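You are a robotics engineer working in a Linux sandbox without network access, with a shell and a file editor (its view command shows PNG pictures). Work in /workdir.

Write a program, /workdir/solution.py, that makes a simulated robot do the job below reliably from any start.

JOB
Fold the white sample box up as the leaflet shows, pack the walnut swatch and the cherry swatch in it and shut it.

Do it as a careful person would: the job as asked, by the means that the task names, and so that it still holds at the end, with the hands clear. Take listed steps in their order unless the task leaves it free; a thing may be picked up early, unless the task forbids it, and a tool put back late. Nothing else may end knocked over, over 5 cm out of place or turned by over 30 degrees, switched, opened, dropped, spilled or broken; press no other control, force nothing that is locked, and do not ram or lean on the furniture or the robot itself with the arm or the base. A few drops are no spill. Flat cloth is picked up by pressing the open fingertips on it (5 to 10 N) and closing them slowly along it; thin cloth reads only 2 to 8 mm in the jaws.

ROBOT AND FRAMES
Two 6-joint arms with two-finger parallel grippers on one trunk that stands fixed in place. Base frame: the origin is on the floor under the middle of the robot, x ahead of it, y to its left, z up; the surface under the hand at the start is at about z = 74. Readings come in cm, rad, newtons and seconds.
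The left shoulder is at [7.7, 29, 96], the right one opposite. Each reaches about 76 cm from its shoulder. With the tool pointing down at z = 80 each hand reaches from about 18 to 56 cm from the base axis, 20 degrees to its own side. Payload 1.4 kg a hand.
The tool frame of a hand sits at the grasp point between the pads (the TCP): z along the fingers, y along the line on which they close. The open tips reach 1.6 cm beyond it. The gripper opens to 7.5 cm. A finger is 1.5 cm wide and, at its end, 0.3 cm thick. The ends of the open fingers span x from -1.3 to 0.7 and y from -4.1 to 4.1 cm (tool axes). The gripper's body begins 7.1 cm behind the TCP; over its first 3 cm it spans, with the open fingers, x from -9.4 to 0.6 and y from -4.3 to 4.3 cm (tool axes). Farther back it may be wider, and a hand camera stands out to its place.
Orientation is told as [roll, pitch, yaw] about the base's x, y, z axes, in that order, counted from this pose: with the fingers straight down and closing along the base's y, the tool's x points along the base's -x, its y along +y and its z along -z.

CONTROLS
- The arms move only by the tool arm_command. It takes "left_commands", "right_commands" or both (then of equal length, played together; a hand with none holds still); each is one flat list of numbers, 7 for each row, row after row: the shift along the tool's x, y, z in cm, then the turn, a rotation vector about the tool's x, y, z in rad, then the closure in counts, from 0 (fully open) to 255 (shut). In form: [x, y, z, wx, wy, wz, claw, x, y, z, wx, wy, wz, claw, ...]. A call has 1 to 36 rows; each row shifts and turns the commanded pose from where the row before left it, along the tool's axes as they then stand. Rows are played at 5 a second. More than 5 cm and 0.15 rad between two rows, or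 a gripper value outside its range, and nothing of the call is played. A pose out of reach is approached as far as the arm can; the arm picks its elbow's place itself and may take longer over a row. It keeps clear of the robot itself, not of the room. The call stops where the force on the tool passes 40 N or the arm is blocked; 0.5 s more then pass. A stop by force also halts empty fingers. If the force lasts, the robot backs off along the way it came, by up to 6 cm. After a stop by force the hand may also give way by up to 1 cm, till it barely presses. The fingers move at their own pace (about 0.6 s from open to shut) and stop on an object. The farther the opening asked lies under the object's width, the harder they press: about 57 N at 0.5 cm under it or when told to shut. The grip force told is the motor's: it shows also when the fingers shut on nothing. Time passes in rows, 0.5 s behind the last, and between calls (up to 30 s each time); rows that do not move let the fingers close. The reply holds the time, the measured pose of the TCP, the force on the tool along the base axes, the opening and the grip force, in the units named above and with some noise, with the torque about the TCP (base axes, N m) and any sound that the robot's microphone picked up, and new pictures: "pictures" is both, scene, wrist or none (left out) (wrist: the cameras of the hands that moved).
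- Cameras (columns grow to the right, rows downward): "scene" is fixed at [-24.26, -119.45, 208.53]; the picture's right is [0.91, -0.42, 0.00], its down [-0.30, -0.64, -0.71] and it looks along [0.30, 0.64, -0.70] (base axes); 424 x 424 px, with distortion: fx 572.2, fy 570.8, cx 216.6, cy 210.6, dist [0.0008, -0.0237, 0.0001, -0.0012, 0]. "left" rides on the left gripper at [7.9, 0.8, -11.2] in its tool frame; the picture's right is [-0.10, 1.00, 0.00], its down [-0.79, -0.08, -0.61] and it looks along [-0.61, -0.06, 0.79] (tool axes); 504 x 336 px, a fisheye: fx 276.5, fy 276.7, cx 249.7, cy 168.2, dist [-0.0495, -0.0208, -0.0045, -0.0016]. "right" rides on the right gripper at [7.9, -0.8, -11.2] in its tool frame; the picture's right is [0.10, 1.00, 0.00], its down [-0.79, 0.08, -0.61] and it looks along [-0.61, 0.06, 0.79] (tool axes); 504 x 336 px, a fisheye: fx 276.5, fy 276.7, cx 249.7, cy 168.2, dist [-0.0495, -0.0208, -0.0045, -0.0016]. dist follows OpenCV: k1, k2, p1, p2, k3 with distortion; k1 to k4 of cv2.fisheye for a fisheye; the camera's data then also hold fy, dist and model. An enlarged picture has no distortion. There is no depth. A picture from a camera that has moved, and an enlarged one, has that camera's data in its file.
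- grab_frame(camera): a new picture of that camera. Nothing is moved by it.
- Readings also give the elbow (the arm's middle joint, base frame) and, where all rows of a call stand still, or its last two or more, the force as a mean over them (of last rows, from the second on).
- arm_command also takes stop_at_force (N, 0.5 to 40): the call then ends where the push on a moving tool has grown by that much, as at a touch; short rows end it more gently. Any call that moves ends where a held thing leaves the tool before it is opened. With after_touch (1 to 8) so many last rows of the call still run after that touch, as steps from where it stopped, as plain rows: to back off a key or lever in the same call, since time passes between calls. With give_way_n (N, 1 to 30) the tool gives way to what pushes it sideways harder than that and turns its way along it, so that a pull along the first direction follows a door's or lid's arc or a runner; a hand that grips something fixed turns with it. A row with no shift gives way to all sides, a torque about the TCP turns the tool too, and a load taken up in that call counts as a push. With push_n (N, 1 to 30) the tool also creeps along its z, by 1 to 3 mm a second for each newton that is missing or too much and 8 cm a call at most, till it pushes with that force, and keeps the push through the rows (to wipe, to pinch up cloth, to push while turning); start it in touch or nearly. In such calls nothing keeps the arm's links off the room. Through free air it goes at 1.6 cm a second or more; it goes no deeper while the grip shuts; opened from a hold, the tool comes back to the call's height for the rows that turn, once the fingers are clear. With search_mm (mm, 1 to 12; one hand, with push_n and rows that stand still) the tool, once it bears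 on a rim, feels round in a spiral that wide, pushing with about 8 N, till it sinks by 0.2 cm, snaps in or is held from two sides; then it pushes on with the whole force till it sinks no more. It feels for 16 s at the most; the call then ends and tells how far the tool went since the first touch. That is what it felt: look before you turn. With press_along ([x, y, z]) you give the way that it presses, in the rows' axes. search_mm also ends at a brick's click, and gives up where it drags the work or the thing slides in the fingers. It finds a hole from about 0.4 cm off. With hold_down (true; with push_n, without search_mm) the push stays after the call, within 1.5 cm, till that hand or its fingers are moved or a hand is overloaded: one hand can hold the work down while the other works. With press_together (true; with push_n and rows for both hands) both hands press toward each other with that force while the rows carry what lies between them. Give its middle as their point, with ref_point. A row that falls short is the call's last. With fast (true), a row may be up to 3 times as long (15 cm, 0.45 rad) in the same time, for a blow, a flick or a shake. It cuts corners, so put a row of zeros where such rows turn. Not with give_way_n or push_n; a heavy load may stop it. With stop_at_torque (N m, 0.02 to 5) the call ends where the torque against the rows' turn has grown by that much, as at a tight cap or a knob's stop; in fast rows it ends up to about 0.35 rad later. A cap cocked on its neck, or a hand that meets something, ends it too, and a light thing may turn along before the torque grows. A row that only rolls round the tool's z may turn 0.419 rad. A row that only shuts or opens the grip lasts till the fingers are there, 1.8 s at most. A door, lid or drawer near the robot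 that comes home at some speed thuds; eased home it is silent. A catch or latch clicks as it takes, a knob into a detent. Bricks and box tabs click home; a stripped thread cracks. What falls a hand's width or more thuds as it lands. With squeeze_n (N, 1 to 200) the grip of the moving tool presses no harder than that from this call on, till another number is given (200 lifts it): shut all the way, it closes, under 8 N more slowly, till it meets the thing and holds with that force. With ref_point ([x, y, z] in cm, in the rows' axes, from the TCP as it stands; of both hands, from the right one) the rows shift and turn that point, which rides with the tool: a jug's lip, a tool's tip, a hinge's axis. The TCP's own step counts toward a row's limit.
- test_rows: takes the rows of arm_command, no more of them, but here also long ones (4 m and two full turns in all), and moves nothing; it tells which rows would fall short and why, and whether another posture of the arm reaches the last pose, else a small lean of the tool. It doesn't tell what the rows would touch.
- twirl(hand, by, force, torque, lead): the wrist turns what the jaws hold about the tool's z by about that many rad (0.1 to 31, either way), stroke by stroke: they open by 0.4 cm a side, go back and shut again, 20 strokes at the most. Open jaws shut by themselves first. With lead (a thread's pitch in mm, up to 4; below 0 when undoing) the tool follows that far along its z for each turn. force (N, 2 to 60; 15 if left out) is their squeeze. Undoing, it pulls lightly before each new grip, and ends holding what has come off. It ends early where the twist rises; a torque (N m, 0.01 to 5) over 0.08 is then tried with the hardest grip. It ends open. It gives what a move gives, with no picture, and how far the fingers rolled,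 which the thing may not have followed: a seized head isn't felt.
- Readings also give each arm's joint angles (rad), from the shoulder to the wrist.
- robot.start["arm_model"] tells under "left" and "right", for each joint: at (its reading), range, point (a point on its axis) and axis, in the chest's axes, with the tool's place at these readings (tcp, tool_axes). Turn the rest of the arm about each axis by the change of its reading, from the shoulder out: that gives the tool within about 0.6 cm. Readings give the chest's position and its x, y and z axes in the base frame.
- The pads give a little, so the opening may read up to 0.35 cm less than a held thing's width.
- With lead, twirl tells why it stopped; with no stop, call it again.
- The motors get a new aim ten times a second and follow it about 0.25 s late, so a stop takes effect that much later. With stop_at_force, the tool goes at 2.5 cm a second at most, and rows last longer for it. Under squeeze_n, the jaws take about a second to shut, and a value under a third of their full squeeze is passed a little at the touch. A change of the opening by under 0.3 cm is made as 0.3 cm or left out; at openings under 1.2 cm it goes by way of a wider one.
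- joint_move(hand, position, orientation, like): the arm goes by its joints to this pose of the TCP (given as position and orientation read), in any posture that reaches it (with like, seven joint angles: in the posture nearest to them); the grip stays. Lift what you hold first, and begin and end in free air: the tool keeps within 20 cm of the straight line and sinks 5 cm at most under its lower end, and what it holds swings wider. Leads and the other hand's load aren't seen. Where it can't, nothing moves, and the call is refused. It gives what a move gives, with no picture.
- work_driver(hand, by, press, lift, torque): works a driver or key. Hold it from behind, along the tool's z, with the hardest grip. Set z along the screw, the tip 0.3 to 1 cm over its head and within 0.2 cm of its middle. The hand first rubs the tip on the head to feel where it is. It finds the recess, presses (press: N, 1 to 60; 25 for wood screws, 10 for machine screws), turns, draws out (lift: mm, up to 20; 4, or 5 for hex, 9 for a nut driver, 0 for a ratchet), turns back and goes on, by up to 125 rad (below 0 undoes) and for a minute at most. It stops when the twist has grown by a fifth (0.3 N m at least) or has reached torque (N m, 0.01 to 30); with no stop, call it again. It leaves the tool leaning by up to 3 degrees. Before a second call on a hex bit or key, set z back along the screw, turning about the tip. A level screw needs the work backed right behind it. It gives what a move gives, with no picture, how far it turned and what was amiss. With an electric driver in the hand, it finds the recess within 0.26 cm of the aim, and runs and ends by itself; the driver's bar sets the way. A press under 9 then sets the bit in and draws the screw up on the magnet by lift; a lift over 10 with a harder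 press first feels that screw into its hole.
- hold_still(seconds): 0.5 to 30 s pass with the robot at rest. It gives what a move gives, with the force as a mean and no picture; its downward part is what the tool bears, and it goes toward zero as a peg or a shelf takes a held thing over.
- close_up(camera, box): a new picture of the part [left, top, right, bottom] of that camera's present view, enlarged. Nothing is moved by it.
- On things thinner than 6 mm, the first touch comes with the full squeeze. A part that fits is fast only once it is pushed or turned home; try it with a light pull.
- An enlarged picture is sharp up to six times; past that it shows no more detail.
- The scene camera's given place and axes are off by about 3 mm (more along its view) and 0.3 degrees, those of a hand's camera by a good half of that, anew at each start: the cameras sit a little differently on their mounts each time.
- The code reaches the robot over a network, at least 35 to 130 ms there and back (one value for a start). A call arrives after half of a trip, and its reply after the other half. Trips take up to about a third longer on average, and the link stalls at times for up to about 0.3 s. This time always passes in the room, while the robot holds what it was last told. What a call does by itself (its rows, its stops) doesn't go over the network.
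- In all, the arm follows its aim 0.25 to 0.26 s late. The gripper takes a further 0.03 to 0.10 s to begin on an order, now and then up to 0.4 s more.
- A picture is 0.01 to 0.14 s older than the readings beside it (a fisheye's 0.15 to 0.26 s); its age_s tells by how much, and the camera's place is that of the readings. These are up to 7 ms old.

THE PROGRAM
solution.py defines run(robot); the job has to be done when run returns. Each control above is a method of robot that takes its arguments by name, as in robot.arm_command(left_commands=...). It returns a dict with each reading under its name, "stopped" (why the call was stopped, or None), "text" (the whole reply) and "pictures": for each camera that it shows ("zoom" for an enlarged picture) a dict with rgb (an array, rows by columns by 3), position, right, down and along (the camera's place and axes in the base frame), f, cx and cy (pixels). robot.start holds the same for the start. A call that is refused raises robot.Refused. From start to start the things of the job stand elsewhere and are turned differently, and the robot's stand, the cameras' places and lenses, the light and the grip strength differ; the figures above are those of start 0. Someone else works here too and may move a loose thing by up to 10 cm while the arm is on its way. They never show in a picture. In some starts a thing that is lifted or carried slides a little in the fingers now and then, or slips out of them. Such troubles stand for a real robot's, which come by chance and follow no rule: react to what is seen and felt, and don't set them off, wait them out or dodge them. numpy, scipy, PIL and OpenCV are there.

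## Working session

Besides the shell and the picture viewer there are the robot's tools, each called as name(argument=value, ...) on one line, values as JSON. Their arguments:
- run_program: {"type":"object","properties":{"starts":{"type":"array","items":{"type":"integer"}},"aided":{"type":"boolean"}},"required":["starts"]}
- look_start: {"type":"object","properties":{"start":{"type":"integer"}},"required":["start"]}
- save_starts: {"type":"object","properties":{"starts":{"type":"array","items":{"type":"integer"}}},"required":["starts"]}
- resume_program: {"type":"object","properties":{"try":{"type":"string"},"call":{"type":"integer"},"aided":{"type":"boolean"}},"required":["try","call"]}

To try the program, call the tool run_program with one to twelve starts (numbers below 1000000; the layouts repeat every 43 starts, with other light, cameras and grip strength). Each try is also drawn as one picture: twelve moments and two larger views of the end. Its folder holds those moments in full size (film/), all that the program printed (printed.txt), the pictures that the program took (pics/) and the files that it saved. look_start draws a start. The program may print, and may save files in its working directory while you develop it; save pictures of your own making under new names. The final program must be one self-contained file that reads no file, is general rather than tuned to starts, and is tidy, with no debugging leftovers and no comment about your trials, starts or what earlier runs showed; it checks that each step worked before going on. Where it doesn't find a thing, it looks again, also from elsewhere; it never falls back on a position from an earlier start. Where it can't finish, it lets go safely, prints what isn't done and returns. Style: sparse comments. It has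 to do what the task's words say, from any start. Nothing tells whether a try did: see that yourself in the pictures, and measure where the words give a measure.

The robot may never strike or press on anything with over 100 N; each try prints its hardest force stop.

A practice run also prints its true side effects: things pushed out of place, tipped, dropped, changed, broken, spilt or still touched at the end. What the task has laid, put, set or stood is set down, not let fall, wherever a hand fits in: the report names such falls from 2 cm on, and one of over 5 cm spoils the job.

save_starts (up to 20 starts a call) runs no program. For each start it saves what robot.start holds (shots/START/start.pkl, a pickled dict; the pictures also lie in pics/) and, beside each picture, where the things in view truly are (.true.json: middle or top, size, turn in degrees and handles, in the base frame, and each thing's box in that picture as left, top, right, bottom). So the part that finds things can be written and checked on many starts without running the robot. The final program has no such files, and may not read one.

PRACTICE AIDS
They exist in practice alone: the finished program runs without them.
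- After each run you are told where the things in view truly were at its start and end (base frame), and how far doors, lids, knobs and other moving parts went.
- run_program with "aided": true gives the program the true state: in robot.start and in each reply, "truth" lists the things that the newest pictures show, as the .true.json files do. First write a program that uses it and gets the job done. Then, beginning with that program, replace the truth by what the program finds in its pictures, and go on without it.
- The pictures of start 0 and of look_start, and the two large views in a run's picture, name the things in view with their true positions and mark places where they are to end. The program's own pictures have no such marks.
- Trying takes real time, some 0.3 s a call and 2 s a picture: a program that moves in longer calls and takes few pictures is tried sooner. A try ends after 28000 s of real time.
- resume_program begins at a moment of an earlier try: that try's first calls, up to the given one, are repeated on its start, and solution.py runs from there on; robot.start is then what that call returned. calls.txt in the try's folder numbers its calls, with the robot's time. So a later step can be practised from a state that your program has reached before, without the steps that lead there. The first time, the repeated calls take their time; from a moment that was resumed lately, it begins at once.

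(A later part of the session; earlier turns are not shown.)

```bash
cd /workdir && cat src/60_strokes.py src/65_tasks.py src/70_hands.py
```

```text
# Strokes: each gives a list of (step, creases' angles there)

MOMENT = 17.0  # N cm that it takes to bend a long crease
WALL = 4.72
LENGTH = {'side': WALL, 'inner': 4.34, 'tuck': 3.87, 'wing': 3.9}
PRESSING = {True: ((146, 8, 243), (152, 13, 248), (158, 17, 253), (164, 21, 257), (168, 25, 261)),
            False: ((152, 6, 239), (163, 7, 248), (172, 9, 257), (175, 12, 260))}  # angle, force, its direction


class Across:
    """A hand set across a crease of the base, its inner finger towards the base."""
    INNER, OUTER = -1, 1

    def __init__(self, shape, name, along, body, pitch):
        i = NAMES.index(name)
        R, t = shape.R[PARENT[i]], shape.t[PARENT[i]]
        self.origin = R @ (CREASE[i] + along * np.abs(HINGE[i])) + t
        self.out, self.axis, self.up = R @ WAY[i], R @ HINGE[i], R[:, 2]
        yaw = bearing(self.axis * body)
        self.R = down(yaw, pitch, yaw)
        self.spread = np.sign(self.out @ self.R[:, 1]) * V / 2
        self.tip = lowest(self.R)

    def ray(self, degrees):
        return np.cos(rad(degrees)) * self.out + np.sin(rad(degrees)) * self.up

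    def on(self, r, degrees, off=CARD / 2):
        """A point on the outer face of the flap."""
        return self.origin + r * self.ray(degrees) + off * self.ray(degrees - 90)

    def step(self, finger, at, width, roll=0, force=ZERO, torque=ZERO):
        return Step(at, turn(self.axis, roll) @ self.R, self.tip + finger * width * self.spread, width, force, torque)


def nip(shape, name, along, body, pitch):
    """One finger pins the crease while the other grips the flat flap's edge, and the hand rolls."""
    hand, length = Across(shape, name, along, body, pitch), LENGTH[name.split()[-1]]
    at, width = hand.on(-0.6, 0, -CARD), length + 1.5
    steps = [hand.step(hand.INNER, at + height * Z, width, -2.5) for height in (2.5, 0.7, 0)]
    steps.append(hand.step(hand.INNER, at, width, -2.5, -23 * Z, -4 * width * hand.axis))
    for roll in np.linspace(6, 37, 5):
        steps.append(hand.step(hand.INNER, at, length + 0.4, roll, -22 * Z, MOMENT * hand.axis))
    steps += [hand.step(hand.INNER, at, width + 0.3, 30, -8 * Z), hand.step(hand.INNER, at + 0.5 * Z, OPEN, 15),
              hand.step(hand.INNER, at + 4 * Z, OPEN, 0)]
    return [(step, {}) for step in steps]


def sweep(shape, name, limit, along, body, pitch, leans):
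    """The outer finger's pad carries a slightly raised flap up and over, and presses it down."""
    hand, first, kind = Across(shape, name, along, body, pitch), shape.angle(name), name.split()[-1]
    length, moment = LENGTH[kind], MOMENT * (0.88 if kind == 'side' else 0.75)
    depth = np.clip(length * np.sin(rad(first)) - 0.2, 0.6, 1.4)

    def posture(degrees):
        return np.interp(degrees, [30, 80], [5, 3]), -np.interp(degrees, [30, 110], leans)

    def carrying(degrees, load, away=0.0):
        width, roll = posture(degrees)
        if degrees < 90 + roll:
            at, r = hand.on(length, degrees) - depth * hand.ray(90 + roll), length
        else:
            at, r = hand.on(length - 1.3, degrees), length - 1.3
        grip = np.interp(degrees, [25, 65], [4, 0]) * (load > 0)
        force = load * moment / r * hand.ray(degrees + 90) - grip * hand.ray(degrees)
        return hand.step(hand.OUTER, at + away * hand.out, width, roll, force), {name: degrees}

    before, after = carrying(first, 0, 1.2), carrying(min(65, 0.45 * limit), 0, 0.6)
    steps = [(before[0].raised(2.5), before[1]), before, carrying(first, 0, -0.2), carrying(first, 0.2)]
    top = min(limit, 141)
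    steps += [carrying(first + f * (top - first), min(1, 0.4 + 3 * f)) for f in np.linspace(0, 1, 10)[1:]]
    for degrees, press, way in PRESSING[kind == 'side']:
        if degrees <= limit:
            steps.append((hand.step(hand.OUTER, hand.on(length - 1.0, degrees), *posture(degrees), press * hand.ray(way)),
                          {name: degrees}))
    return steps + [carrying(top - 1, 0.3), carrying(top - 36, 0.3), after, (after[0].raised(4), after[1])]


def press(shape, spot, force, width, yaw, lean, towards):
    """The fingertips hold the card down; the directions are counted from the box's u."""
    own = bearing(shape.R[0, :, 0])
    R = down(own + yaw, lean, own + towards)
    return [(Step(shape.at(*spot, CARD), R, lowest(R), width, -force * Z), {})]


def drag(shape, way, angle, spot, force, width, yaw, pitch):
    """The fingertips press on the card and take it along."""
    first, centre = press(shape, spot, force, width, yaw, pitch, yaw)[0][0], shape.t[0]
    steps = [first.moved(*motion(centre, f * way, f * angle))
             for f in np.linspace(0, 1, 2 + int(max(norm(way) / 4, abs(angle) / 10)))]
    return [(first, {})] + [(step._replace(force=step.force + 0.4 * force * unit(step.at - before.at)), None)
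                            for before, step in zip(steps, steps[1:])]


def gaze(shape, target, distance, yaw, lean):
    """The hand's camera looks at a point, past the fingers."""
    return [(Step(target, down(yaw, lean, yaw), np.array([6, 0, distance - 11.2])), {})]


def fold_ear(shape, name, body, lean):
    """One fingertip sweeps an ear round to its side wall. The hand turns so that no slanted flank of the finger
    meets the ear's top edge, which would push the wall over instead. Last it sets the wall upright again."""
    i = NAMES.index(name)
    side, first = NAMES[PARENT[i]], -42
    way, inwards = shape.R[0] @ WAY[i], -shape.R[0] @ WAY[PARENT[i]]
    origin, sense = shape.at('base', CREASE[PARENT[i], 0], CREASE[i, 1], 1.4), cross(way, inwards)[2]
    slant = WALL * np.cos(rad(min(shape.angle(side), 88)))

    def finger(degrees, off, push=0.0, r=4.3):
        ray, ahead = (np.cos(a) * way + np.sin(a) * inwards for a in rad([degrees, degrees + 90]))
        turned = np.interp(degrees, [-45, 0, 90, 165], [-10, 25, 55, 90] if body > 0 else [0, 40, 45, 0])
        width = np.interp(degrees, [0, 90], [6.5, 3.5])
        R = down(bearing(body * way) + sense * turned, lean, bearing(-way))
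        step = Step(origin + r * ray - off * ahead, R, TIP - sense * body * width / 2 * V, width, push * ahead)
        return step, {name: degrees, side: 86}

    def wall(outside, height, push=0.0):
        R, at = down(bearing(body * way), lean, bearing(-way)), origin - 2 * way - outside * inwards + height * Z
        return Step(at, R, TIP - sense * body * 2.5 * V, 5.0, push * inwards), {name: 90, side: 86}

    before, after = finger(first, slant + 1.6), finger(125, 1.2)
    steps = [finger(degrees, 0.5, 1.7) for degrees in (first * 0.7 + 10, 30 + first / 3, 60, 95, 125, 152)]
    steps += [finger(175, 0.5, 2.0, 3.9), finger(150, 0.8), after, (after[0].raised(5), after[1])]
    steps += [wall(2.2, 5), wall(2.2, 2), wall(0.1, 2, 2.0), wall(1.5, 2), wall(1.5, 5.5)]
    return [(before[0].raised(5), before[1]), before, *steps]


def on_inner(shape, along, front, top, inner, inset):
    """A point on the outer face of the inner wall, the way into that face, and the creases' angles."""
    folds = {'front': front, 'top': top, 'inner': inner}
    folded = shape.folded(folds)
    return folded.at('inner', along, -17.88 + inset, 0), folded.axes('inner')[:, 2], folds


def raise_front(shape, along, body, pitch):
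    """The outer pad carries the front flap up, stands it against the ears and bends its top over."""
    hand, lean, width = Across(shape, 'front', along, body, pitch), 25, 4.5
    first = np.array([shape.angle(name) for name in ('front', 'top', 'inner')])
    depth = np.clip((on_inner(shape, along, *first, 0)[0][2] - shape.t[0, 2]) / np.cos(rad(lean)), 0.3, 1.3)

    def carrying(angles, push, grip=0.0, away=0.0):
        at, into, folds = on_inner(shape, along, *angles, 0 if sum(angles) < 90 - lean else 1.2)
        chord = unit(at - hand.origin)
        if sum(angles) < 90 - lean:
            at, into = at - depth * hand.ray(90 - lean), cross(hand.axis, chord)
        return hand.step(hand.OUTER, at + away * hand.out, width, -lean, push * into - grip * chord), folds

    before, after, bent = carrying(first, 0, away=1.2), carrying((48, 38, first[2]), 0, away=0.6), first[1:] + [7, 11]
    steps = [(before[0].raised(2.5), before[1]), before, carrying(first, 0, away=-0.2)]
    steps += [carrying((first[0] + f * (90 - first[0]), *bent), 2.4, grip)
              for f, grip in ((0.08, 2.5), (0.2, 2), (0.35, 1), (0.55, 0), (0.78, 0), (1, 0))]
    steps += [carrying((94, top, first[2] + 20), 5.5) for top in (25, 50, 72)]
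    return steps + [carrying((80, 50, bent[1]), 1.5), carrying((62, 40, first[2]), 0.5), after, (after[0].raised(3), after[1])]


def curled(shape):
    return shape.angle('top') + shape.angle('inner') > 88


def roll_front(shape, along, body, pitch):
    """The inner finger rolls the flap over the ears and down; the outer one follows and backs the front wall.
    A flap that is curled already is first stood up by the outer finger."""
    hand = Across(shape, 'front', along, body, pitch)
    first = [shape.angle(name) for name in ('front', 'top', 'inner')]

    def rolling(front, top, inner, push, off, width=6.0, lean=15, back=0.0):
        at, into, folds = on_inner(shape, along, front, top, inner, 1.2)
        return hand.step(hand.INNER, at - off * into, width, -lean, push * into - back * hand.out), folds

    def standing(f, push, away=0.0):
        front = first[0] + f * (92 - first[0])
        at = hand.on(WALL, front) - np.clip(WALL * np.sin(rad(front)) - 0.4, 0.3, 1.3) * hand.ray(max(front, 65))
        return hand.step(hand.OUTER, at + away * hand.out, OPEN, -25, push * hand.ray(front + 90)), {'front': front}

    if curled(shape):
        steps = [standing(0, 0, 1.6), standing(0.1, 1), standing(0.4, 2.5), standing(0.7, 3), standing(1, 4)]
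    else:
        steps = [rolling(*first, 0, 1.6), rolling(70, first[1] + 5, first[2] + 3, 1.5, 0.3), rolling(88, 48, 22, 3, 0.2),
                 rolling(94, 60, 29, 5, 0.1, 5.5), rolling(93, 74, 33, 5.5, 0, 4.6, 15, 2)]
    steps = [(steps[0][0].raised(3), steps[0][1]), *steps]
    steps += [rolling(93, 86, 37, 6, 0, 4.2, 12, 5), rolling(93, 90, 50, 6, 0, 3.6, 8, 7)]
    folds = {'front': 90, 'top': 90, 'inner': 70}
    low = [hand.step(hand.OUTER, hand.on(r, 90), width, -lean, -press * Z - 2 * hand.out)
           for r, width, lean, press in ((1.4, 3.7, 3, 9), (0.2, 3.7, 0, 12), (0.3, 3.7, 0, 0))]
    shut = hand.step(0, hand.on(0.75, 90, -0.4), 1.0)
    return steps + [(step, folds) for step in (*low, shut, shut._replace(width=3.5), shut._replace(width=3.5).raised(6))]


def lock_front(shape, along, body, pitch):
    """A light pinch works the tabs down into their slots, and a push on the wall's top drives them home."""
    hand = Across(shape, 'front', along, body, pitch)
    pinch = [hand.step(0, hand.on(r, 90, -0.4), width, 0, -push * Z)
             for r, width, push in ((7, 3.5, 0), (1.3, 3.5, 0), (1.3, 1, 0), (1.3, 1, 14), (1.3, 3.5, 0), (7, 3.5, 0))]
    drive = [hand.step(0, hand.on(r, 90, -0.55), 0.0, 0, -push * Z)
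             for r, push in ((6.5, 0), (5.65, 0), (4.95, 5), (4.95, 12), (4.95, 20), (4.95, 28), (4.95, 0), (8.5, 0))]
    return [(step, {}) for step in pinch + drive]


def on_lid(shape, along, lid, back=None):
    """The blank with its lid swung to an angle, the back wall leading, and the creases' angles."""
    back = min(max(lid - 9, lid * 0.6), 90) if back is None else back
    folds = {'back': back, 'lid': lid - back}
    return shape.folded(folds), folds


def lift_lid(shape, wing, body, lean):
    """A light pinch on a wing, which pivots between the pads, lifts the lid off the table."""
    v = shape.R[0, :, 1]

    def carrying(degrees, push=0.0, width=0.0, away=0.0):
        folded, folds = on_lid(shape, 0, degrees)
        R = down(bearing(body * v), np.interp(degrees, [20, 58], [0, lean]), bearing(v))
        at = folded.at(wing, np.sign(CREASE[NAMES.index(wing), 0]) * 11.0, 20.5) - away * R[:, 2]
        return Step(at, R, TIP, width, push * folded.axes('lid')[:, 2]), folds

    steps = [carrying(0, 0, 3.5, 4), carrying(0, 0, 3.5), carrying(0)]
    steps += [carrying(degrees, min(degrees / 25, 1.3)) for degrees in (10, 26, 42, 58)]
    return steps + [carrying(42, 0.5), carrying(26), carrying(26, 0, 3.5), carrying(26, 0, 3.5, 4.5)]


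def swing_lid(shape, along, yaw, lean, home):
    """Shut fingers get under the lid's end and swing it up until the back wall stands. On its way home they carry
    it on till the other hand takes it over, and then back the box up from behind."""
    v, first = shape.R[0, :, 1], shape.angle('back') + shape.angle('lid')

    def carrying(degrees, push, away=0.0):
        folded, folds = on_lid(shape, along, degrees, shape.angle('back') if degrees == first else None)
        R = down(bearing(v) + yaw, np.interp(degrees, [50, 110], [lean, 30]), bearing(-v))
        flank = rad(max(degrees, 103 - lean))
        inwards, ahead = -np.cos(flank) * v - np.sin(flank) * Z, np.cos(flank) * Z - np.sin(flank) * v
        deep = np.interp(degrees, [105, 150], [3.3, 7.5])
        at = folded.at('lid', along, 28.2, 0) + deep * inwards - 0.35 * ahead
        return Step(at + away * v, R, TIP, 0.0, push * 12 / (15.3 - deep) * folded.axes('lid')[:, 2]), folds

    before = carrying(first, 0, 3.5)
    steps = [(before[0].raised(5), before[1]), before]
    if not home:
        steps += [carrying(first + f * (102 - first), min(3 * f, 1.2)) for f in np.linspace(0, 1, 7)]
        after = carrying(36, 0, 4)
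        return steps + [carrying(80, 0.5), carrying(55, 0), after, (after[0].raised(5), after[1])]
    steps += [carrying(first + f * (156 - first), min(3 * f, 1.2)) for f in np.linspace(0, 1, 9)]
    last, folds = steps[-1]
    behind = [Step(shape.at('base', along, at, z), last.R, TIP, 0.0) for at, z in ((6, 11), (10.5, 8), (9.8, 3.5), (8.5, 3.5))]
    return steps + [(step, folds) for step in (last.raised(2), *behind)]


def tuck_in(shape, along, body, pitch):
    """The outer pad holds the lid down by its tuck, bends the tuck in over the front wall and lowers it.
    The inner finger then presses the lid down, since the tuck holds only when it is well inside."""
    hand, u = Across(shape, 'front', along, body, pitch), shape.R[0, :, 0]
    lid, first = shape.angle('lid'), shape.angle('tuck')

    def carrying(lid, tuck, moment=0.0, away=0.0, press=0.0, lean=14):
        folds = {'back': 90, 'lid': lid, 'tuck': tuck}
        folded = shape.folded(folds)
        at = folded.at('tuck', along, 28.13 + 2.6, 0)
        levers = [cross(u, at - folded.at(name, along, CREASE[NAMES.index(name), 1])) for name in ('lid', 'tuck')]
        force = np.linalg.solve([*levers, u], [11, moment, 0]) - press * Z if moment else ZERO
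        return hand.step(hand.OUTER, at - away * folded.axes('tuck')[:, 2], OPEN, -lean, force), folds

    def lowering(lid, v, push, lean):
        folds = {'back': 90, 'lid': lid, 'tuck': 180 - lid}
        return hand.step(hand.INNER, shape.folded(folds).at('lid', along, 21.04 - v, 0), OPEN, -lean, -push * Z), folds

    steps = [(hand.step(hand.OUTER, shape.at('base', along, v, z), 0.0, -35), {'back': 45, 'lid': 0})
             for v, z in ((-10.5, 7), (-9.6, 2.2), (-8.7, 2.2), (-14, 7), (-13, 13))]
    steps += [carrying(lid, first, away=3), carrying(lid, first, away=1), carrying(lid + 2, first + 2, 2)]
    steps += [carrying(69, first + 6, 3)]
    steps += [carrying(69 + 2 * f, first + 6 + f * (102 - first), 3 + 11 * f) for f in (0.12, 0.3, 0.5, 0.7, 0.88, 1)]
    steps += [carrying(74.5, 107, 14, press=1), carrying(79, 104, 13, press=3), carrying(80, 103, 12, press=5, lean=7)]
    steps += [lowering(*way) for way in ((83, 0.2, 5, 4), (87, -0.1, 8, 1), (90, -0.4, 10, -2), (90, -0.4, 11, -2), (90, -0.4, 0, -2))]
    return steps + [(steps[-1][0].raised(5), steps[-1][1])]


def press_lid(shape, along, body, pitch):
    """Shut fingers press the lid down till it lies flush."""
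    hand = Across(shape, 'front', along, body, pitch)
    first = min(shape.angle('back') + shape.angle('lid') - 90, 88)

    def top(lid, push=0.0, height=0.0):
        folds = {'back': 90, 'lid': lid}
        return hand.step(0, shape.folded(folds).at('lid', along, 26.3, 0) + height * Z, 0.0, -14, -push * Z), folds

    steps = [top(first, 0, 3), top(first, 0, 0.8)]
    steps += [top(first + f * (90 - first), push) for f, push in ((0.5, 3), (1, 3), (1, 4.5), (1, 6), (1, 8), (1, 10), (1, 12), (1, 15))]
    return steps + [top(90), top(90, 0, 5)]


def grasp(pose, floor, above, opening, body, along, lean, towards):
    """The hand comes down on a swatch, with a finger beside each of its long sides."""
    R = down(pose[2] + body, lean, pose[2] + body + towards)
    at = np.array([*pose[:2], floor + 0.35 + opening / 2 * abs(R[2, 1])]) + along * heading(pose[2] + body)
    return [Step(at + 0.9 * R[:, 2] * [1, 1, 0] + height * Z, R, lowest(R), opening) for height in (above, 2.2, 0)]


def carry(shape, swatch, goal, body, flip, along, lean):
    steps = grasp(swatch.pose, swatch.floor, 6.5, 7.2, body, along, *lean) + grasp(*goal, 5.8, flip, along, *lean)
    return [(step, {}) for step in steps]


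# Tasks: each stroke with the ways in which it may be done

ALONG = {'inner': (-2.4, -1.2, 0, 1.2, 2.4), 'side': (-5.5, -3, 0, 3, 5.5), 'wing': (19.3, 21, 22.8, 24.5),
         'tuck': (-5.5, -3, 0, 3, 5.5)}
PITCHES = (-28, -14, 0, 14, 28)
FRONT, LID = ['front', 'top', 'inner'], ['back', 'lid', 'tuck']
SIDES, WINGS = ['far side', 'near side'], ['far wing', 'near wing']
EARS = ['near back ear', 'far back ear', 'near front ear', 'far front ear']


def upright(spot, force, width, yaw, lean, towards):
    return 0.5 * np.cos(rad(lean))


def pressing(shape, spots, force):
    """A hand holds the card down with both fingertips."""
    ways = product(spots, range(0, 360, 30), (-40, *PITCHES))
    return Task(shape, press, [(spot, force, OPEN, yaw, pitch, yaw) for spot, yaw, pitch in ways], liking=upright)


def leaning(shape, spots, force, towards):
    """A hand holds the card down with shut fingers while it leans out of the other one's way."""
    ways = product(spots, [force], [0.0], range(0, 360, 45), (20, 35), (towards - 35, towards, towards + 35))
    return Task(shape, press, ways, liking=upright)


def nipping(shape, name):
    along = ALONG[name.split()[-1]]
    return Task(shape, nip, product([name], along, (1, -1), PITCHES), [name],
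                lambda name, at, body, pitch: -abs(pitch) / 40 - abs(at - np.mean(along)) / 50)


def sweeping(shape, name, limit):
    kind, out = name.split()[-1], WAY[NAMES.index(name), 0]
    spots, force = {'side': ([('base', out * u, v) for u in (-5, -1.5) for v in (-6, -3, 0, 3, 6)], 25),
                    'wing': ([('lid', out * u, v) for u in (-5, -1.5) for v in (17, 19.5, 22, 25)], 20),
                    'tuck': ([('lid', u, v) for u in (-4.5, 0, 4.5) for v in (16, 18)], 20)}[kind]
    ways = product([name], [limit], ALONG[kind], (1, -1), PITCHES, ((12, 12), (12, 32), (24, 24)))
    return Task(shape, sweep, ways, [name], lambda *way: -abs(way[4]) / 50 - way[5][0] / 200, pressing(shape, spots, force))


def turning_in(shape, name):
    end, side = WAY[NAMES.index(name), 1], BLANK[name][0]
    ways = [(name, 1, lean) for lean in (5, 15, 24)] + [(name, -1, lean) for lean in (18, 25, 32)]
    return Task(shape, fold_ear, ways, [name, side], lambda name, body, lean: 0.2 * body - abs(lean - 20) / 100,
                pressing(shape, [('base', u, -end * v) for u in (-4, 0, 4) for v in (2, 6, 10)], 16))


def fronting(shape, stroke):
    return Task(shape, stroke, product((-2.2, 0, 2.2), (1, -1), PITCHES), FRONT + EARS[2:],
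                lambda along, body, pitch: -abs(pitch) / 60 - abs(along) / 20,
                leaning(shape, [('base', 0, v) for v in (3, 5.5)], 25, -90))


def in_base(shape):
    return leaning(shape, [('base', u, v) for u in (-4, 0, 4) for v in (-2, 1.5)], 14, 90)


def lifting(shape):
    return Task(shape, lift_lid, product(WINGS, (1, -1), (0, 8, 16)), WINGS, helper=in_base(shape))


def swinging(shape, home):
    helper = in_base(shape)
    if home:
        helper = Task(shape.folded({'back': 90, 'lid': 62}), tuck_in, product((-3, 0, 3), (1, -1), PITCHES), FRONT + LID,
                      lambda along, body, pitch: -abs(pitch) / 40 - abs(along) / 10, nearest=5)
    return Task(shape, swing_lid, product((-3, 0, 3), range(-90, 91, 30), (48, 55), [home]), LID,
                lambda along, yaw, lean, home: lean / 50 - abs(along) / 20, helper)


def locking(shape):
    return Task(shape, lock_front, product((-2.2, 0, 2.2), (1, -1), PITCHES), FRONT + EARS[2:],
                lambda along, body, pitch: -abs(pitch - 10) / 40 - abs(along) / 10)


def closing(shape):
    return Task(shape, press_lid, product((-3, 0, 3), (1, -1), PITCHES), FRONT + LID,
                lambda along, body, pitch: -abs(pitch) / 40 - abs(along) / 10)


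def carrying(shape, swatch, goals):
    """Goals are (pose, height of the floor, height of the approach), the best first."""
    leans = [(0, 0), *product((12, 24, 36), [0]), (12, 180), (24, 180), *product((10,), (-90, 90)),
             *product((18,), (-135, -45, 45, 135))]

    def liking(swatch, goal, body, flip, along, lean):
        rank = [goal is other for other in goals].index(True)
        return -lean[0] / 40 - abs(lean[0] * np.sin(rad(lean[1]))) / 15 - abs(along) / 5 - rank / 20
    return Task(shape, carry, product([swatch], goals, (0, 180), (0, 180), (0, -2.5, 2.5), leans), liking=liking)


# Carrying strokes out

class Hands(Planner):

    def go(self, arm, steps, **options):
        if not self.play({arm: [(arm.solve(step)[1], step.width) for step in steps]}, **options):
            raise Trouble(f'the {arm.hand} arm was stopped')

    def go_shut(self, arm, steps, **options):
        """The fingers squeeze what they hold, whatever the steps' openings."""
        self.go(arm, [step._replace(width=0.0) for step in steps], **options)

    def near(self, arm, step, within=0.2):
        self.go(arm, [step], wait=1)
        self.settle(arm, arm.solve(step)[0], within)

    def reach(self, arm, step, wait=1):
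        """Bring a hand to a step through free air; the other hand makes way if it has to."""
        q, other = arm.solve(step)[0], self.other(arm)
        way = np.linspace(arm.q, q, 8)
        if not other.holding and ball_gap(arm.balls(way, step.width), self.other_balls(arm)).min() < 2:
            self.park(other)
        self.travel(arm, q, None if len(arm.load) else step.width, wait)

    def park(self, arm):
        q = arm.ik(np.array([29, 42 * arm.side, 91.0]), down(0))
        if norm(q - arm.q) > 0.1:
            self.travel(arm, q, wait=0)

    def let_go(self, *arms):
        paths = {}
        for arm in arms:
            if arm.holding:
                step, arm.holding = arm.holding._replace(at=arm.where(arm.holding.point)), None
                paths[arm] = [(arm.solve(step.raised(height))[0], None) for height in (0, 0, 2.5)]
        if paths:
            self.play(paths, pace=3)

    def withdraw(self):
        """Let go of everything where it is, setting a carried thing down first, and lift both hands."""
        for arm in sorted(self.arms.values(), key=lambda arm: -arm.where()[2]):
            here = Step(arm.where(), arm.fk(arm.q)[1], TIP, min(arm.width + 1, OPEN))
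            if len(arm.load) and arm.width > 1:
                here = here._replace(at=np.array([*here.at[:2], self.table + 0.3]))
                self.play({arm: [(arm.solve(here)[0], None)]}, pace=1.5, wait=1)
                here = here._replace(at=arm.where())
            arm.holding, arm.load = None, arm.load[:0]
            self.play({arm: [(arm.solve(here)[0], None), (arm.solve(here)[0], here.width)]}, wait=2, squeeze_n=200)
            if here.at[2] < self.table + 9:
                self.play({arm: [(arm.solve(here.raised(self.table + 10 - here.at[2]))[0], None)]}, pace=2, wait=1)
            if arm.adrift:
                self.resume(arm)

    def follow(self, strokes, gain=0.7, pace=2.5):
        """Take steps one by one, adding to their loads what the last ones turned out to lack."""
        extra = {arm: 0 for arm in strokes}
        for steps in zip(*strokes.values()):
            paths = {arm: [(arm.solve(step)[1] + extra[arm], step.width)] for arm, step in zip(strokes, steps)}
            if not self.play(paths, pace=pace):
                raise Trouble('an arm was stopped')
            for arm, step in zip(strokes, steps):
                lag = step.at - arm.where(step.point)
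                self.trace(arm, step, lag)  # DEV
                if step.force[2] < -6 and lag[2] < 0.5:
                    step = step._replace(at=step.at - lag[2] * Z)
                extra[arm] = 0.7 * extra[arm] + gain * (arm.solve(step)[0] - arm.q)
                strain = norm(arm.fk(arm.q + extra[arm])[0] - arm.fk(arm.q)[0])
                extra[arm] *= 4 / max(strain, 4)
```

```bash
cd /workdir && cat src/75_eyes.py src/78_move.py src/80_job.py
```

```text
# Looking

class Swatch:
    def __init__(self, pose, floor, shade):
        self.pose, self.floor, self.shade = pose, floor, shade

    @property
    def block(self):
        return np.array([*self.pose[:2], self.floor + SWATCH[2] / 2]), SWATCH / 2, turn(Z, self.pose[2])


def swatch_border(pose, floor):
    return oblong(*SWATCH[:2])[0] @ turn(Z, pose[2]).T + [*pose[:2], floor]


def evidence(box):
    return box.found - 1.5 * box.missed


def sound(box, odds=1.3):
    return box.found > 40 and box.found > odds * box.missed


class Eyes(Hands):
    fresh = False  # nothing has touched the box since it was last seen as a whole

    def fit(self, views, folds, pose=None):
        box = self.box.fitted(views[0], folds, pose)
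        for view in views[1:]:
            found, missed = box.found, box.missed
            box = box.fitted(view, {name: box.angle(name) for name in folds}, sigma=3)
            box.found, box.missed = box.found + found, box.missed + missed
        return box

    def match(self, views, guesses, reach=14):
        """The box fitted to pictures from each guess of its creases, and sought if it is not where it was."""
        fits = [self.fit(views, folds) for folds in guesses]
        best = max(fits, key=evidence)
        for i, folds in enumerate(guesses if reach and best.found < 2.5 * best.missed else ()):
            self.box.place(views[0], self.box.x)
            pose, _ = search(views[:1], box_rim(self.box.shape().folded(folds)), paler, self.box.pose, reach, 36, 0.4)
            moved = self.fit(views, folds, pose)
            if sound(moved) and evidence(moved) > max(evidence(fits[i]), 0) + 30:
                fits[i] = moved
        return fits

    def look(self, arm, folds={}, reach=14):
        self.view = self.snap(arm)
        box, = self.match([self.view], [folds], reach)
        self.trace_look(self.view, box, [folds])  # DEV
        if sound(box):
            self.adopt(box)
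        self.box.place(self.view, self.box.x)
        return box

    def wood(self, view):
        """The table's colour in a view."""
        grid = np.stack(np.meshgrid(np.arange(18., 80, 2), np.arange(-50., 50, 2), [self.table]), -1).reshape(-1, 3)
        colours = view.colours(grid[None, self.inland(grid) > 2])[0]
        tone = colours[:, 2] - colours[:, 0]
        return np.nanmedian(colours[tone <= np.nanpercentile(tone, 40)], 0)

    def suggest(self, view, box, guesses):
        """Angles of the guessed creases that put card where a view is white, and cut edges or table where it is brown."""
        names, starts, view = list(guesses[0]), np.array([list(folds.values()) for folds in guesses]), deepcopy(view)
        box.place(view, box.x)
        for swatch in self.swatches:
            view.blank_out(*swatch.block)
        shape, eye, moving = box.shape(), view.eye, CARRIED[[NAMES.index(name) for name in names]].any(0)
        rim = np.flatnonzero(moving[EDGE_PANEL])[::4]
        swept = np.vstack([shape.folded(dict(zip(names, angles))).edge(rim, 0 * rim)[0]
                           for angles in self.random.uniform(starts.min(0) - 15, starts.max(0) + 15, (60, len(names)))])
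        within = np.zeros(view.tone.shape, np.uint8)
        cv2.fillConvexPoly(within, cv2.convexHull(view.project(swept)[0].clip(-999, 1999).astype(np.int32)), 1)
        pixels = np.argwhere(cv2.dilate(within, np.ones((9, 9))) & np.isfinite(view.tone))
        chosen = tuple(self.random.permutation(pixels)[:9000].T)
        rays = view.rays[chosen] @ view.M.T
        area = (view.project(swept.mean(0))[1] / view.f) ** 2 * max(len(pixels) / 9000, 1)
        faces = view.colours(shape.edge(RIM, 0 * RIM)[0][None] * 0.8 + 0.2 * shape.t[0])[0]
        card, wood = np.nanpercentile(faces[:, 2] - faces[:, 0], 60), self.wood(view) @ [-1, 0, 1]
        brown = np.nan_to_num((card - view.tone) / max(card - wood, 0.15))
        brown = np.clip(1.6 * brown + cv2.morphologyEx(brown, cv2.MORPH_TOPHAT, np.ones((5, 5))) - 0.55, 0, 1)[chosen]
        ground = eye + rays * ((self.table - eye[2]) / np.minimum(rays[:, 2], -0.01))[:, None]
        leaflet = block_gap(with_radii(np.linspace(ground, (ground + eye) / 2, 8, axis=1), 0), *self.things['leaflet'])
        bare = (1 - brown) * (self.inland(ground) > 1) * (ground[:, 0] > 19) * (leaflet > 1.5)
        still = shape.cast(eye, rays, ~moving)

        def misfit(angles):
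            first, cut = shape.folded(dict(zip(names, angles))).cast(eye, rays, moving, still)
            return area * np.where(np.isinf(first), bare, np.abs(cut - brown)).sum()
        return [dict(zip(names, angles)) for angles in likeliest(misfit, starts, self.random)]

    def confirm(self, arm):
        """Check from where a hand is that the box still stands as planned with."""
        before = self.box.pose
        self.box.may_have_moved(0.3, 1)
        box = self.look(arm)
        if norm((self.box.pose - before) * [1, 1, 0.2]) > 2 or box.missed > max(box.found, 30) and not self.fresh:
            raise Trouble('the box is not where it was')

    def peer(self, target, tried, names=(), distance=27):
        """Bring a camera to a place apart from the tried ones where it sees a point and these creases; gives its arm."""
        shapes, choices = self.shapes(), []
        task = Task(shapes[0], gaze, product([target], distance + np.array([0, -5, 6]), range(-120, 121, 30), (0, 15, 30, 45)))
        task.room = np.min([card_room(task.steps, {0: shape}, ()) - 1 for shape in shapes], 0)
        eyes = task.steps.tcp[:, 0] + task.steps.R[:, 0] @ [7.9, 0, -11.2]
        merits = [(shapes[0].insight(eye, target, names) if names else 0) - abs(far - distance) / 8 - lean / 60
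                  - max(16 - shapes[0].gap(with_radii(eye[None], 0)), 0) / 3 - sum(max(3 - norm(eye - e) / 6, 0) for e in tried)
                  for eye, (_, far, _, lean) in zip(eyes, task.options)]
        for arm in self.arms.values():
            good, room, _ = self.rate(arm, task)
            for i in good[room > GOOD]:
                step, = task.way(shapes[0], task.options[i])
                choices.append((0.4 * norm(arm.solve(step)[0] - arm.q) - merits[i], i, arm.hand, step))
        for _, i, hand, step in sorted(choices)[:4]:
            tried.append(eyes[i])
            self.let_go(*self.arms.values())
            with suppress(Trouble):
                self.park(self.other(self.arms[hand]))
                self.reach(self.arms[hand], step, wait=2)
                return self.arms[hand]

    def locate(self, arm=None):
        """Find the box again: from where a hand is, else from better places."""
        self.box.may_have_moved(0.4, 1.5)
        self.fresh, tried = False, []
        if not arm or not sound(self.look(arm), 2.5):
            for distance in (27, 27, 33, 33, 33):
                if (arm := self.peer(self.box.shape().t[0], tried, distance=distance)) and sound(self.look(arm)):
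                    self.fresh = True
                    return
            raise Trouble('the box cannot be made out')

    def inspect(self, *guesses):
        """Find out where the box is and which guess of some creases holds, from as many places as it takes."""
        names, tried, self.fresh = list(guesses[0]), [], False
        guesses = self.doubts = [{name: folds[name] for name in names} for folds in guesses]
        scores = 25.0 * (np.arange(len(guesses)) == 0)
        self.box.expect({name: angle for name in NAMES if abs(angle := self.box.angle(name)) > 20}, 1.2)
        self.box.expect(guesses[0], 5)
        for attempt, distance in enumerate((27, 27, 27, 33, 33, 33)):
            shape = self.box.shape()
            middle = np.mean([shape.at(name, *np.mean(BLANK[name][3][0], 0)) for name in names], 0)
            if not (arm := self.peer(0.75 * middle + 0.25 * shape.t[0], tried, names, distance)):
                continue
            self.box.may_have_moved(0.4, 1.5)
            views = self.snap(arm), self.snap(arm, NARROW)
            fits = self.match(views, guesses)
            best = max(fits, key=evidence)
            if not sound(best, 10 if best.shape().differs(shape) else 5):
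                more = self.suggest(views[1], best, guesses)
                fits += [self.fit(views, folds, best.pose) for folds in more]
                guesses, scores = guesses + more, np.r_[scores, [scores.max() - 60] * len(more)]
            if sound(max(fits, key=evidence)):
                scores = scores + [evidence(box) for box in fits]
                order = np.argsort(-scores)[:6]
                fits, scores = [fits[i] for i in order], scores[order]
                guesses = [{name: box.angle(name) for name in names} for box in fits]
                lead = scores[0] - max((s for s, box in zip(scores, fits) if box.shape().differs(fits[0].shape())), default=-1e3)
                self.fresh = sound(fits[0])
                if self.fresh:
                    self.adopt(fits[0])
            self.trace_inspect(views, fits, scores, names)  # DEV
            if self.fresh and (lead > 60 and sound(fits[0], 3) or attempt >= 2):
                self.box.expect(guesses[0], 1.2)
                self.doubts = []
                return
        raise Trouble('the box cannot be made out')

    def survey(self):
        """Find the blank, the leaflet, the table's edges and the swatches."""
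        self.things['leaflet'] = leaflet_block([45, 0, 0], TABLE, 200)
        self.box.put([38, 10, 0], 20, 90)
        views = []
        for x, y, z, yaw, lean in ((30, 26, 104, -12, 38), (35, 14, 96, 70, 8), (33, 22, 97, 20, 25)):
            for arm in sorted(self.arms.values(), key=lambda arm: -arm.side * arm.where()[1]):
                if y < 20:
                    self.park(self.other(arm))
                R = down(arm.side * yaw, lean, arm.side * yaw)
                self.reach(arm, Step(np.array([x, arm.side * y, z]), R, ZERO), wait=2)
                views.append(self.snap(arm))
            fits = []
            for view in (view for view in views if view.arm.hand == 'left'):
                pose, _ = search([view], box_rim(self.box.shape()), paler, self.box.pose, 28, 180, 0.4)
                fits.append(self.box.fitted(view, pose=pose))
            if len(views) > 2 and max(map(evidence, fits)) > 120:
                break
        else:
            raise Trouble('the blank was not found')
        self.box.put(max(fits, key=evidence).pose, 2, 5)
        for view in views * 2:
            if sound(box := self.box.fitted(view)):
                self.adopt(box)
        for view in views:
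            self.box.place(view, self.box.x * ~np.isin(np.arange(len(self.box.x)), self.box.own(view.arm)[6:12]))
        shape = self.box.shape()
        self.top = table_outline(views, shape)
        pose, merit = search(views, leaflet_rim(self.table), paler, np.array([60, 15, 0]), 30, 45, 0.4,
                             lambda places: shape.gap(with_radii(places[:, None] + self.table * Z, 0)) > 2)
        self.things['leaflet'] = leaflet_block(pose, self.table, LEAFLET[0] if merit > 0.3 else 200)
        self.trace_survey(views, pose, merit)  # DEV
        self.find_swatches(views)

    def spot(self, view, pose, reach, floor):
        """The likeliest swatch near a pose in a view, apart from the known ones; None if there is none."""
        def allowed(places):
            apart = [block_gap(with_radii(places[:, None] + s.block[0] * Z, 0), *s.block) > 2 for s in self.swatches]
            return np.all([self.inland(places) > 1, places[:, 0] > 16, *apart], 0)

        for swatch in self.swatches:
            view.blank_out(*swatch.block)
        wood = self.wood(view)
        pose, _ = search([view], swatch_rim(floor, True), redder_than(wood), pose, reach, 90, 0.4, allowed)
        pose, merit = search([view], swatch_rim(floor), redder_than(wood), pose, 1.5, 12, 0.1)
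        self.trace_spot(view, pose, merit)  # DEV
        if merit > 0.62:
            points, out = swatch_rim(floor)(view, pose)
            inside = (points - 0.5 * out) @ turn(Z, pose[2]).T + [*pose[:2], 0]
            return Swatch(pose, floor, np.nanmedian((view.colours(inside[None]) - wood) @ [1, 0, -1]))

    def note(self, swatch):
        self.swatches.append(swatch)
        self.things[swatch] = swatch.block

    def forget(self, swatch):
        self.swatches.remove(swatch)
        del self.things[swatch]

    def review(self):
        """Look at each swatch from close by, so that their shades compare."""
        for swatch in list(self.swatches):
            self.forget(swatch)
            self.find_swatches(first=[swatch.pose[:2]])

    def find_swatches(self, views=(), first=()):
        """Look till both swatches are known."""
        def more():
            yield from sorted(views, key=lambda view: view.arm.side)
            for x, y in (*first, (52, -16), (30, -20), (48, 5), (45, -35), (28, 5), (40, 30), (62, -10), (25, -35)):
                if arm := self.peer(np.array([x, y, self.table]), [], distance=30):
                    self.look(arm)
                    yield self.view

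        views_left = more()
        while len(self.swatches) < 2:
            view = next(views_left, None)
            if view is None:
                raise Trouble('a swatch was not found')
            while len(self.swatches) < 2 and (swatch := self.spot(view, np.array([42, -5, 0]), 40, self.table)):
                self.note(swatch)


# Moving the box and the swatches

class Mover(Eyes):

    def hold(self, arm, step):
        self.reach(arm, step.raised(2.5), wait=2)
        self.confirm(arm)
        self.press(arm, step)

    def press(self, arm, step):
        self.near(arm, step.raised(0.7), 0.4)
        arm.holding = step
        self.go(arm, [step.raised(0), step], pace=2)

    def draggers(self, way, angle):
        """For each hand that is needed, the steps that shift the box, and turn it if two hands can."""
        shape = self.box.shape()
        spots = [(name, u, v) for name, v in (('base', -4), ('base', 0), ('base', 4), ('front', -10.5), ('inner', -15.5),
                                              ('lid', 16), ('lid', 23)) for u in (-5, 0, 5) if name in shape.flat()]

        def ways(share, turned, force, width):
            task = Task(shape, drag, product([share * way], [turned], spots, [force], [width], range(-120, 121, 30),
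                                             (-14, 0, 14, 28, 40)))
            for arm in self.arms.values():
                good, merit, balls = self.rate(arm, task)
                merit = np.where(merit > 0.2, merit - 0.3 * (1 + task.steps.R[good, 0, 2, 2]), -1)
                yield [(merit[i], arm, task.way(shape, task.options[good[i]]), balls[1, i])
                       for i in np.argsort(-merit)[:150] if merit[i] > 0]

        for share in (1, 0.6, 0.3) if abs(angle) > 4 else ():
            left, right = ways(share, share * angle, 8, 0.0)
            pairs = [(min(a[0], b[0], 1) + min(span, 30) / 20, a, b) for a, b in product(left, right)
                     if (span := norm(a[2][0].at - b[2][0].at)) > 16]
< truncated lines 286-366 >
...(seen, *option[1:]))
        self.near(arm, over)
        self.go(arm, [pick], pace=2, wait=1)
        self.grip(arm, 0, wait=0, squeeze_n=30)
        if abs(arm.width - SWATCH[1] + 0.15) > 0.45:
            raise Trouble('a swatch was missed')
        middles = seen.block[0] + np.multiply.outer([-4.6, -2.3, 0, 2.3, 4.6], heading(seen.pose[2]))
        arm.load = with_radii((middles - pick.tcp) @ pick.R, SWATCH[2] / 2)
        self.go_shut(arm, [over], pace=2)
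        self.reach(arm, above)
        self.go_shut(arm, [close], wait=1)
        self.settle(arm, arm.solve(close)[0])
        self.go_shut(arm, [put._replace(force=-3 * Z)], pace=2, wait=1)
        arm.load = arm.load[:0]
        self.go(arm, [put, put], wait=1, squeeze_n=200)
        self.go(arm, [put.raised(7)], pace=3, wait=2)
        self.look(arm)
        pose, floor, _ = option[1]
        if seen := self.spot(self.view, pose, 3, floor):
            self.note(seen)
        return pose[:2]

    def deliver(self, goals):
        """Carry the swatches, walnut first, as long as goals(swatch) names places for one."""
        for _ in range(12):
            left = [swatch for swatch in self.swatches if goals(swatch)]
            if not left:
                return
            swatch = min(left, key=lambda swatch: swatch.shade)
            places, place = goals(swatch), swatch.pose[:2]
            self.forget(swatch)
            try:
                place = self.carry(swatch, places)
            except (Trouble, self.robot.Refused) as trouble:
                self.trace_trouble(trouble)  # DEV
                place = next((arm.where()[:2] for arm in self.arms.values() if len(arm.load)), place)
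                self.withdraw()
            self.find_swatches(first=[place])
        raise Trouble('a swatch could not be carried')

    def aside(self, swatch):
        """Places that are more out of the box's way than where a swatch lies."""
        edge = swatch_border(swatch.pose, 0)[:, 1].max()
        poses = [np.array([x, y, 0]) for x, y in product(range(30, 55, 2), (-37, -34, -31, -28, -22, -14)) if y < edge - 6]
        poses = sorted((pose for pose in poses if edge > -25 and self.vacant(pose, swatch) > 1.8),
                       key=lambda pose: pose[1] + abs(pose[0] - 50) / 3)
        return [(pose, self.table, 3.5) for pose in poses[:3] + poses[3::len(poses) // 3 + 1]]

    def packed(self, swatch):
        shape = self.box.shape()
        u, v, _ = ((swatch_border(swatch.pose, 0) - shape.t[0]) @ shape.R[0]).T
        return np.abs(u).max() < 9 and -6.8 < v.min() and v.max() < 8.4

    def inside(self, swatch):
        """The free places in the box for a swatch that is not packed."""
        poses = [np.array([*self.box.shape().at('base', u, 1.0)[:2], self.box.pose[2] + 90]) for u in (3.7, -3.7)]
        other, = (other for other in self.swatches if other is not swatch)
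        poses.sort(key=lambda pose: -norm(pose[:2] - other.pose[:2]))
        return [] if self.packed(swatch) else [(pose, self.table + CARD, 7) for pose in poses[:2 - self.packed(other)]]


# The job

Chore = namedtuple('Chore', 'do task outcomes')  # the first outcome is the one hoped for


def chore(do, task, *details, outcomes):
    return Chore(do, lambda shape: task(shape, *details), outcomes)


class Job(Mover):
    drives = 0  # how often the rolled wall has been driven down

    def work(self, lines, names):
        """Do the chores that lines(name) says are left, those of a name in one place, moving the box as needed."""
        tries, begun = Counter(), None
        while pending := {name: line for name in sorted(names, key=lambda name: name != begun) if (line := lines(name))}:
            tasks = {}
            for name, line in pending.items():
                shape, tasks[name] = self.box.shape(), []
                for _, task, outcomes in line:
                    tasks[name].append(task(shape))
                    shape = shape.folded(outcomes[0])
            name = next((name for name in tasks if self.ease(tasks[name], BARE if name == begun else FAIR)), None)
            begun = name or next(iter(tasks))
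            do, _, outcomes = pending[name][0] if name else (None, None, [{}])
            tries[begun, do] += 1
            if tries[begun, do] > 5:
                raise Trouble(f'the {begun} would not stay folded' if name else f'the {begun} is out of reach')
            unchanged = {crease: self.box.angle(crease) for crease in outcomes[0]}
            try:
                if name:
                    task = tasks[name][0]
                    task.liking += self.random.normal(0, 0.1 * (tries[name, do] - 1), len(task.liking))
                    plan = self.plan(task)
                    self.trace_plan(name, do, plan)  # DEV
                    do(task, plan)
                    self.let_go(*self.arms.values())
                    self.inspect(*outcomes, unchanged)
                else:
                    self.relocate(list(tasks.values()))
            except (Trouble, self.robot.Refused) as trouble:
                self.trace_trouble(trouble)  # DEV
                self.withdraw()
                if name:
                    self.inspect(unchanged, *outcomes)
                else:
                    self.locate()
            self.trace_done()  # DEV

    def prepare(self, task, plan):
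        """Set the helping hand and bring the working one to its first step; gives it with its steps."""
        arm, other, shape = plan.arm, self.other(plan.arm), self.box.shape()
        if plan.help is None:
            self.park(other)
        elif not other.holding:
            self.hold(other, task.helper.way(shape, plan.help)[0])
        self.reach(arm, task.way(shape, plan.option)[0], wait=2)
        self.confirm(arm)
        return arm, task.way(self.box.shape(), plan.option)

    def pinch_up(self, task, plan):
        arm, steps = self.prepare(task, plan)
        self.near(arm, steps[1])
        self.go(arm, steps[2:4], pace=2)
        self.grip(arm, 0, wait=1, squeeze_n=18)
        shift = (arm.where(steps[4].point) - steps[4].at) * [1, 1, 0]
        steps = [step._replace(at=step.at + shift) for step in steps]
        self.go_shut(arm, steps[4:9], pace=3)
        self.go(arm, steps[9:], pace=3, wait=2, squeeze_n=200)

    def carry_over(self, task, plan):
        arm, steps = self.prepare(task, plan)
        self.near(arm, steps[1])
        self.go(arm, steps[2:3])
        self.follow({arm: steps[3:-4]}, gain=0.5 if task.stroke is raise_front else 0.7)
        self.go(arm, steps[-4:], pace=3, wait=1)

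    def turn_ear(self, task, plan):
        arm, steps = self.prepare(task, plan)
        if self.box.angle(plan.option[0]) < 70:
            self.near(arm, steps[1])
            self.follow({arm: steps[2:9]}, gain=0.5)
            self.go(arm, steps[9:12], pace=3)
        self.go(arm, steps[12:14], pace=3)
        self.follow({arm: steps[14:15] * 2})
        self.go(arm, steps[15:], pace=3, wait=2)

    def roll_over(self, task, plan):
        arm, steps = self.prepare(task, plan)
        self.clicks = self.drives = 0
        self.near(arm, steps[1])
        self.follow({arm: steps[2:-3]}, gain=0.5)
        for squeeze in (25, 35, 45, 55):
            if arm.width > 1.15:
                self.go_shut(arm, steps[-3:-2], wait=5, squeeze_n=squeeze)
        for squeeze, push in ((12, 14), (6, 10)):
            self.go_shut(arm, [steps[-3]._replace(force=-push * Z)], pace=1.5, wait=4, squeeze_n=squeeze)
        self.go(arm, steps[-2:-1], wait=1, squeeze_n=200)
        self.go(arm, steps[-1:], pace=3, wait=2)

    def lock(self, task, plan):
        arm, steps = self.prepare(task, plan)
        self.near(arm, steps[1])
        self.go_shut(arm, steps[2:3], pace=1.5, wait=4, squeeze_n=12)
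        shift = (arm.where(steps[2].point) - steps[2].at) * [1, 1, 0]
        steps = [step._replace(at=step.at + shift) for step in steps]
        self.go_shut(arm, steps[3:4], pace=1.5, wait=4, squeeze_n=12)
        self.go(arm, steps[4:5], wait=1, squeeze_n=200)
        self.go(arm, steps[5:7], pace=3, wait=2)
        self.near(arm, steps[7], 0.12)
        error = arm.aim + arm.offset - arm.solve(steps[7])[0]
        for step in steps[8:12]:
            self.play({arm: [(arm.solve(step)[1] + error, 0)]}, pace=1.5, wait=2)
            self.trace(arm, step, step.at - arm.where(step.point))  # DEV
            if arm.adrift or arm.where()[2] < self.table + WALL - 0.8:
                break
        else:
            self.drives += 1
        self.go(arm, steps[12:], pace=3, wait=2)

    def lift(self, task, plan):
        arm, steps = self.prepare(task, plan)
        self.near(arm, steps[1], 0.3)
        self.grip(arm, 0, wait=0, squeeze_n=9)
        self.follow({arm: steps[3:-4]}, gain=0.4)
        self.go(arm, steps[-4:-2], pace=2.5)
        self.go(arm, steps[-2:], pace=2.5, wait=2, squeeze_n=200)

    def swing(self, task, plan):
        arm, steps = self.prepare(task, plan)
        self.go(arm, steps[1:2], wait=1)
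        self.follow({arm: steps[2:-4]}, gain=0.4)
        self.go(arm, steps[-4:], pace=2.5, wait=2)

    def shut(self, task, plan):
        other, half = self.other(plan.arm), {'lid': 63, 'back': 90, 'tuck': self.box.angle('tuck')}
        self.reach(other, task.helper.way(self.box.shape(), plan.help)[0], wait=2)
        self.confirm(other)
        tuck = task.helper.way(self.box.shape().folded(half), plan.help)
        self.near(other, tuck[1])
        self.go(other, tuck[2:3])
        other.holding = tuck[2]
        arm, swing = self.prepare(task, plan)
        self.go(arm, swing[1:2], wait=1)
        self.follow({arm: swing[2:11]}, gain=0.4)
        other.holding = None
        self.go(other, [tuck[1], *tuck[3:6]], wait=2)
        self.box.expect(half, 4)
        self.box.may_have_moved(0.5, 2)
        self.look(other, half, reach=0)
        if self.box.angle('back') + self.box.angle('lid') < 140:
            raise Trouble('the lid has slipped off the fingers')
        shape = self.box.shape()
        swing, tuck, v = task.way(shape, plan.option), task.helper.way(shape, plan.help), shape.R[0, :, 1]
        self.near(other, tuck[6])
        self.follow({other: tuck[7:9]}, gain=0.5)
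        self.go(arm, swing[11:14], pace=3)
        self.near(arm, swing[14])
        backing = [swing[15]._replace(force=-v * (v @ step.force)) for step in tuck[9:-2]]
        self.follow({other: tuck[9:-2], arm: backing}, gain=0.5)
        self.go(other, tuck[-2:], pace=2, wait=1)
        self.go(arm, swing[14:12:-1], wait=2)

    def press_flush(self, task, plan):
        arm, steps = self.prepare(task, plan)
        self.near(arm, steps[1])
        error = arm.aim + arm.offset - arm.solve(steps[1])[0]
        for step in steps[2:-2]:
            self.play({arm: [(arm.solve(step)[1] + error, 0)]}, pace=1.5, wait=1)
            self.trace(arm, step, step.at - arm.where(step.point))  # DEV
            if arm.adrift or arm.where(step.point)[2] < steps[-2].at[2] + 0.15:
                break
        self.go(arm, steps[-2:], pace=2, wait=3)

    def flap_chores(self, name):
        limit, enough, rests = FLAPS[name.split()[-1]]
        ears = [ear for ear in EARS if BLANK[ear][0] == name]
        outcomes = [{name: rest} | dict.fromkeys(ears, bent) for rest, bent in rests]
        line = [chore(self.pinch_up, nipping, name, outcomes=[{name: 14}]),
                chore(self.carry_over, sweeping, name, limit, outcomes=outcomes)]
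        return line[np.searchsorted([RAISED, enough], self.box.angle(name)):]

    def ear_chores(self, name):
        side = BLANK[name][0]
        done = self.box.angle(name) > 70 and (self.box.angle(side) > 78 or 'back' in name)
        outcomes = [{name: ear, side: wall} for ear, wall in ((90, 87), (90, 68), (60, 85), (25, 85))]
        return [] if done else [chore(self.turn_ear, turning_in, name, outcomes=outcomes)]

    def front_chores(self, name):
        def folds(*angles):
            return [dict(zip(FRONT, three)) for three in angles]

        line = [chore(self.pinch_up, nipping, 'inner', outcomes=[{'inner': 12}]),
                chore(self.carry_over, fronting, raise_front, outcomes=folds((47, 36, 18), (25, 20, 15))),
                chore(self.roll_over, fronting, roll_front, outcomes=folds((90, 79, 100), (51, 50, 62), (15, 32, 40))),
                chore(self.lock, locking, outcomes=folds((90, 88, 91), (51, 52, 61)))]
        front, top, inner = (self.box.angle(name) for name in FRONT)
        if name == 'inner':
            return line[:int(inner < RAISED)]
        if front > 75:
            return [] if self.drives > (0 if self.clicks >= 2 else 2) else line[3:]
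        return line[2 if front > 30 or curled(self.box.shape()) else int(front + top + inner > RAISED):]

    def lid_chores(self, name):
        def folds(*angles):
            return [dict(zip(LID, some)) for some in angles]

        tuck = self.box.angle('tuck')
        line = [chore(self.lift, lifting, outcomes=folds((14, 0))),
                chore(self.swing, swinging, False, outcomes=folds((34, 0, min(tuck, 46)), (22, 0, tuck))),
                chore(self.shut, swinging, True,
                      outcomes=folds((88, 90, 88), (87, 81, 92), (38, 38, 65), (50, 45, 65), (38, 20, 55))),
                chore(self.press_flush, closing, outcomes=folds((88, 92, 87), (87, 82, 90), (38, 38, 65)))]
        back, lid = self.box.angle('back'), self.box.angle('lid')
        stage = np.searchsorted([RAISED, 25, 160, 178], back + lid)
        if name == 'back wall':
            return line[stage:3] if stage < 2 else []
        return line[stage:]

    def steps(self):
        """Yields what is to be done next, and does it."""
        yield 'finding the things'
        self.survey()
        self.deliver(self.aside)
        yield 'folding the box'
        self.work(self.front_chores, ['inner'])
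        self.work(self.flap_chores, SIDES)
        self.work(self.ear_chores, EARS)
        self.work(self.front_chores, ['front wall'])
        self.work(self.flap_chores, WINGS + ['tuck'])
        self.work(self.lid_chores, ['back wall'])
        yield 'packing the swatches'
        self.review()
        self.deliver(self.inside)
        yield 'shutting the lid'
        self.work(self.lid_chores, ['lid'])


RAISED = 7
FLAPS = {'side': (180, 78, ((87, -36), (84, -20), (70, 0), (50, 0), (30, 0))),
         'wing': (180, 86, ((93, 0), (75, 0), (55, 0), (35, 0))),
         'tuck': (108, 40, ((53, 0), (35, 0)))}  # how far to bend, where it must stay, where it and its ears may stay


def run(robot):
    job, step = Job(robot), None
    try:
        for step in job.steps():
            pass
    except (Trouble, robot.Refused) as trouble:
        print(f'Not done from {step} on: {trouble}.')
        with suppress(Trouble, robot.Refused):
            job.withdraw()
    for arm in job.arms.values():
        with suppress(Trouble, robot.Refused):
            job.park(arm)
```

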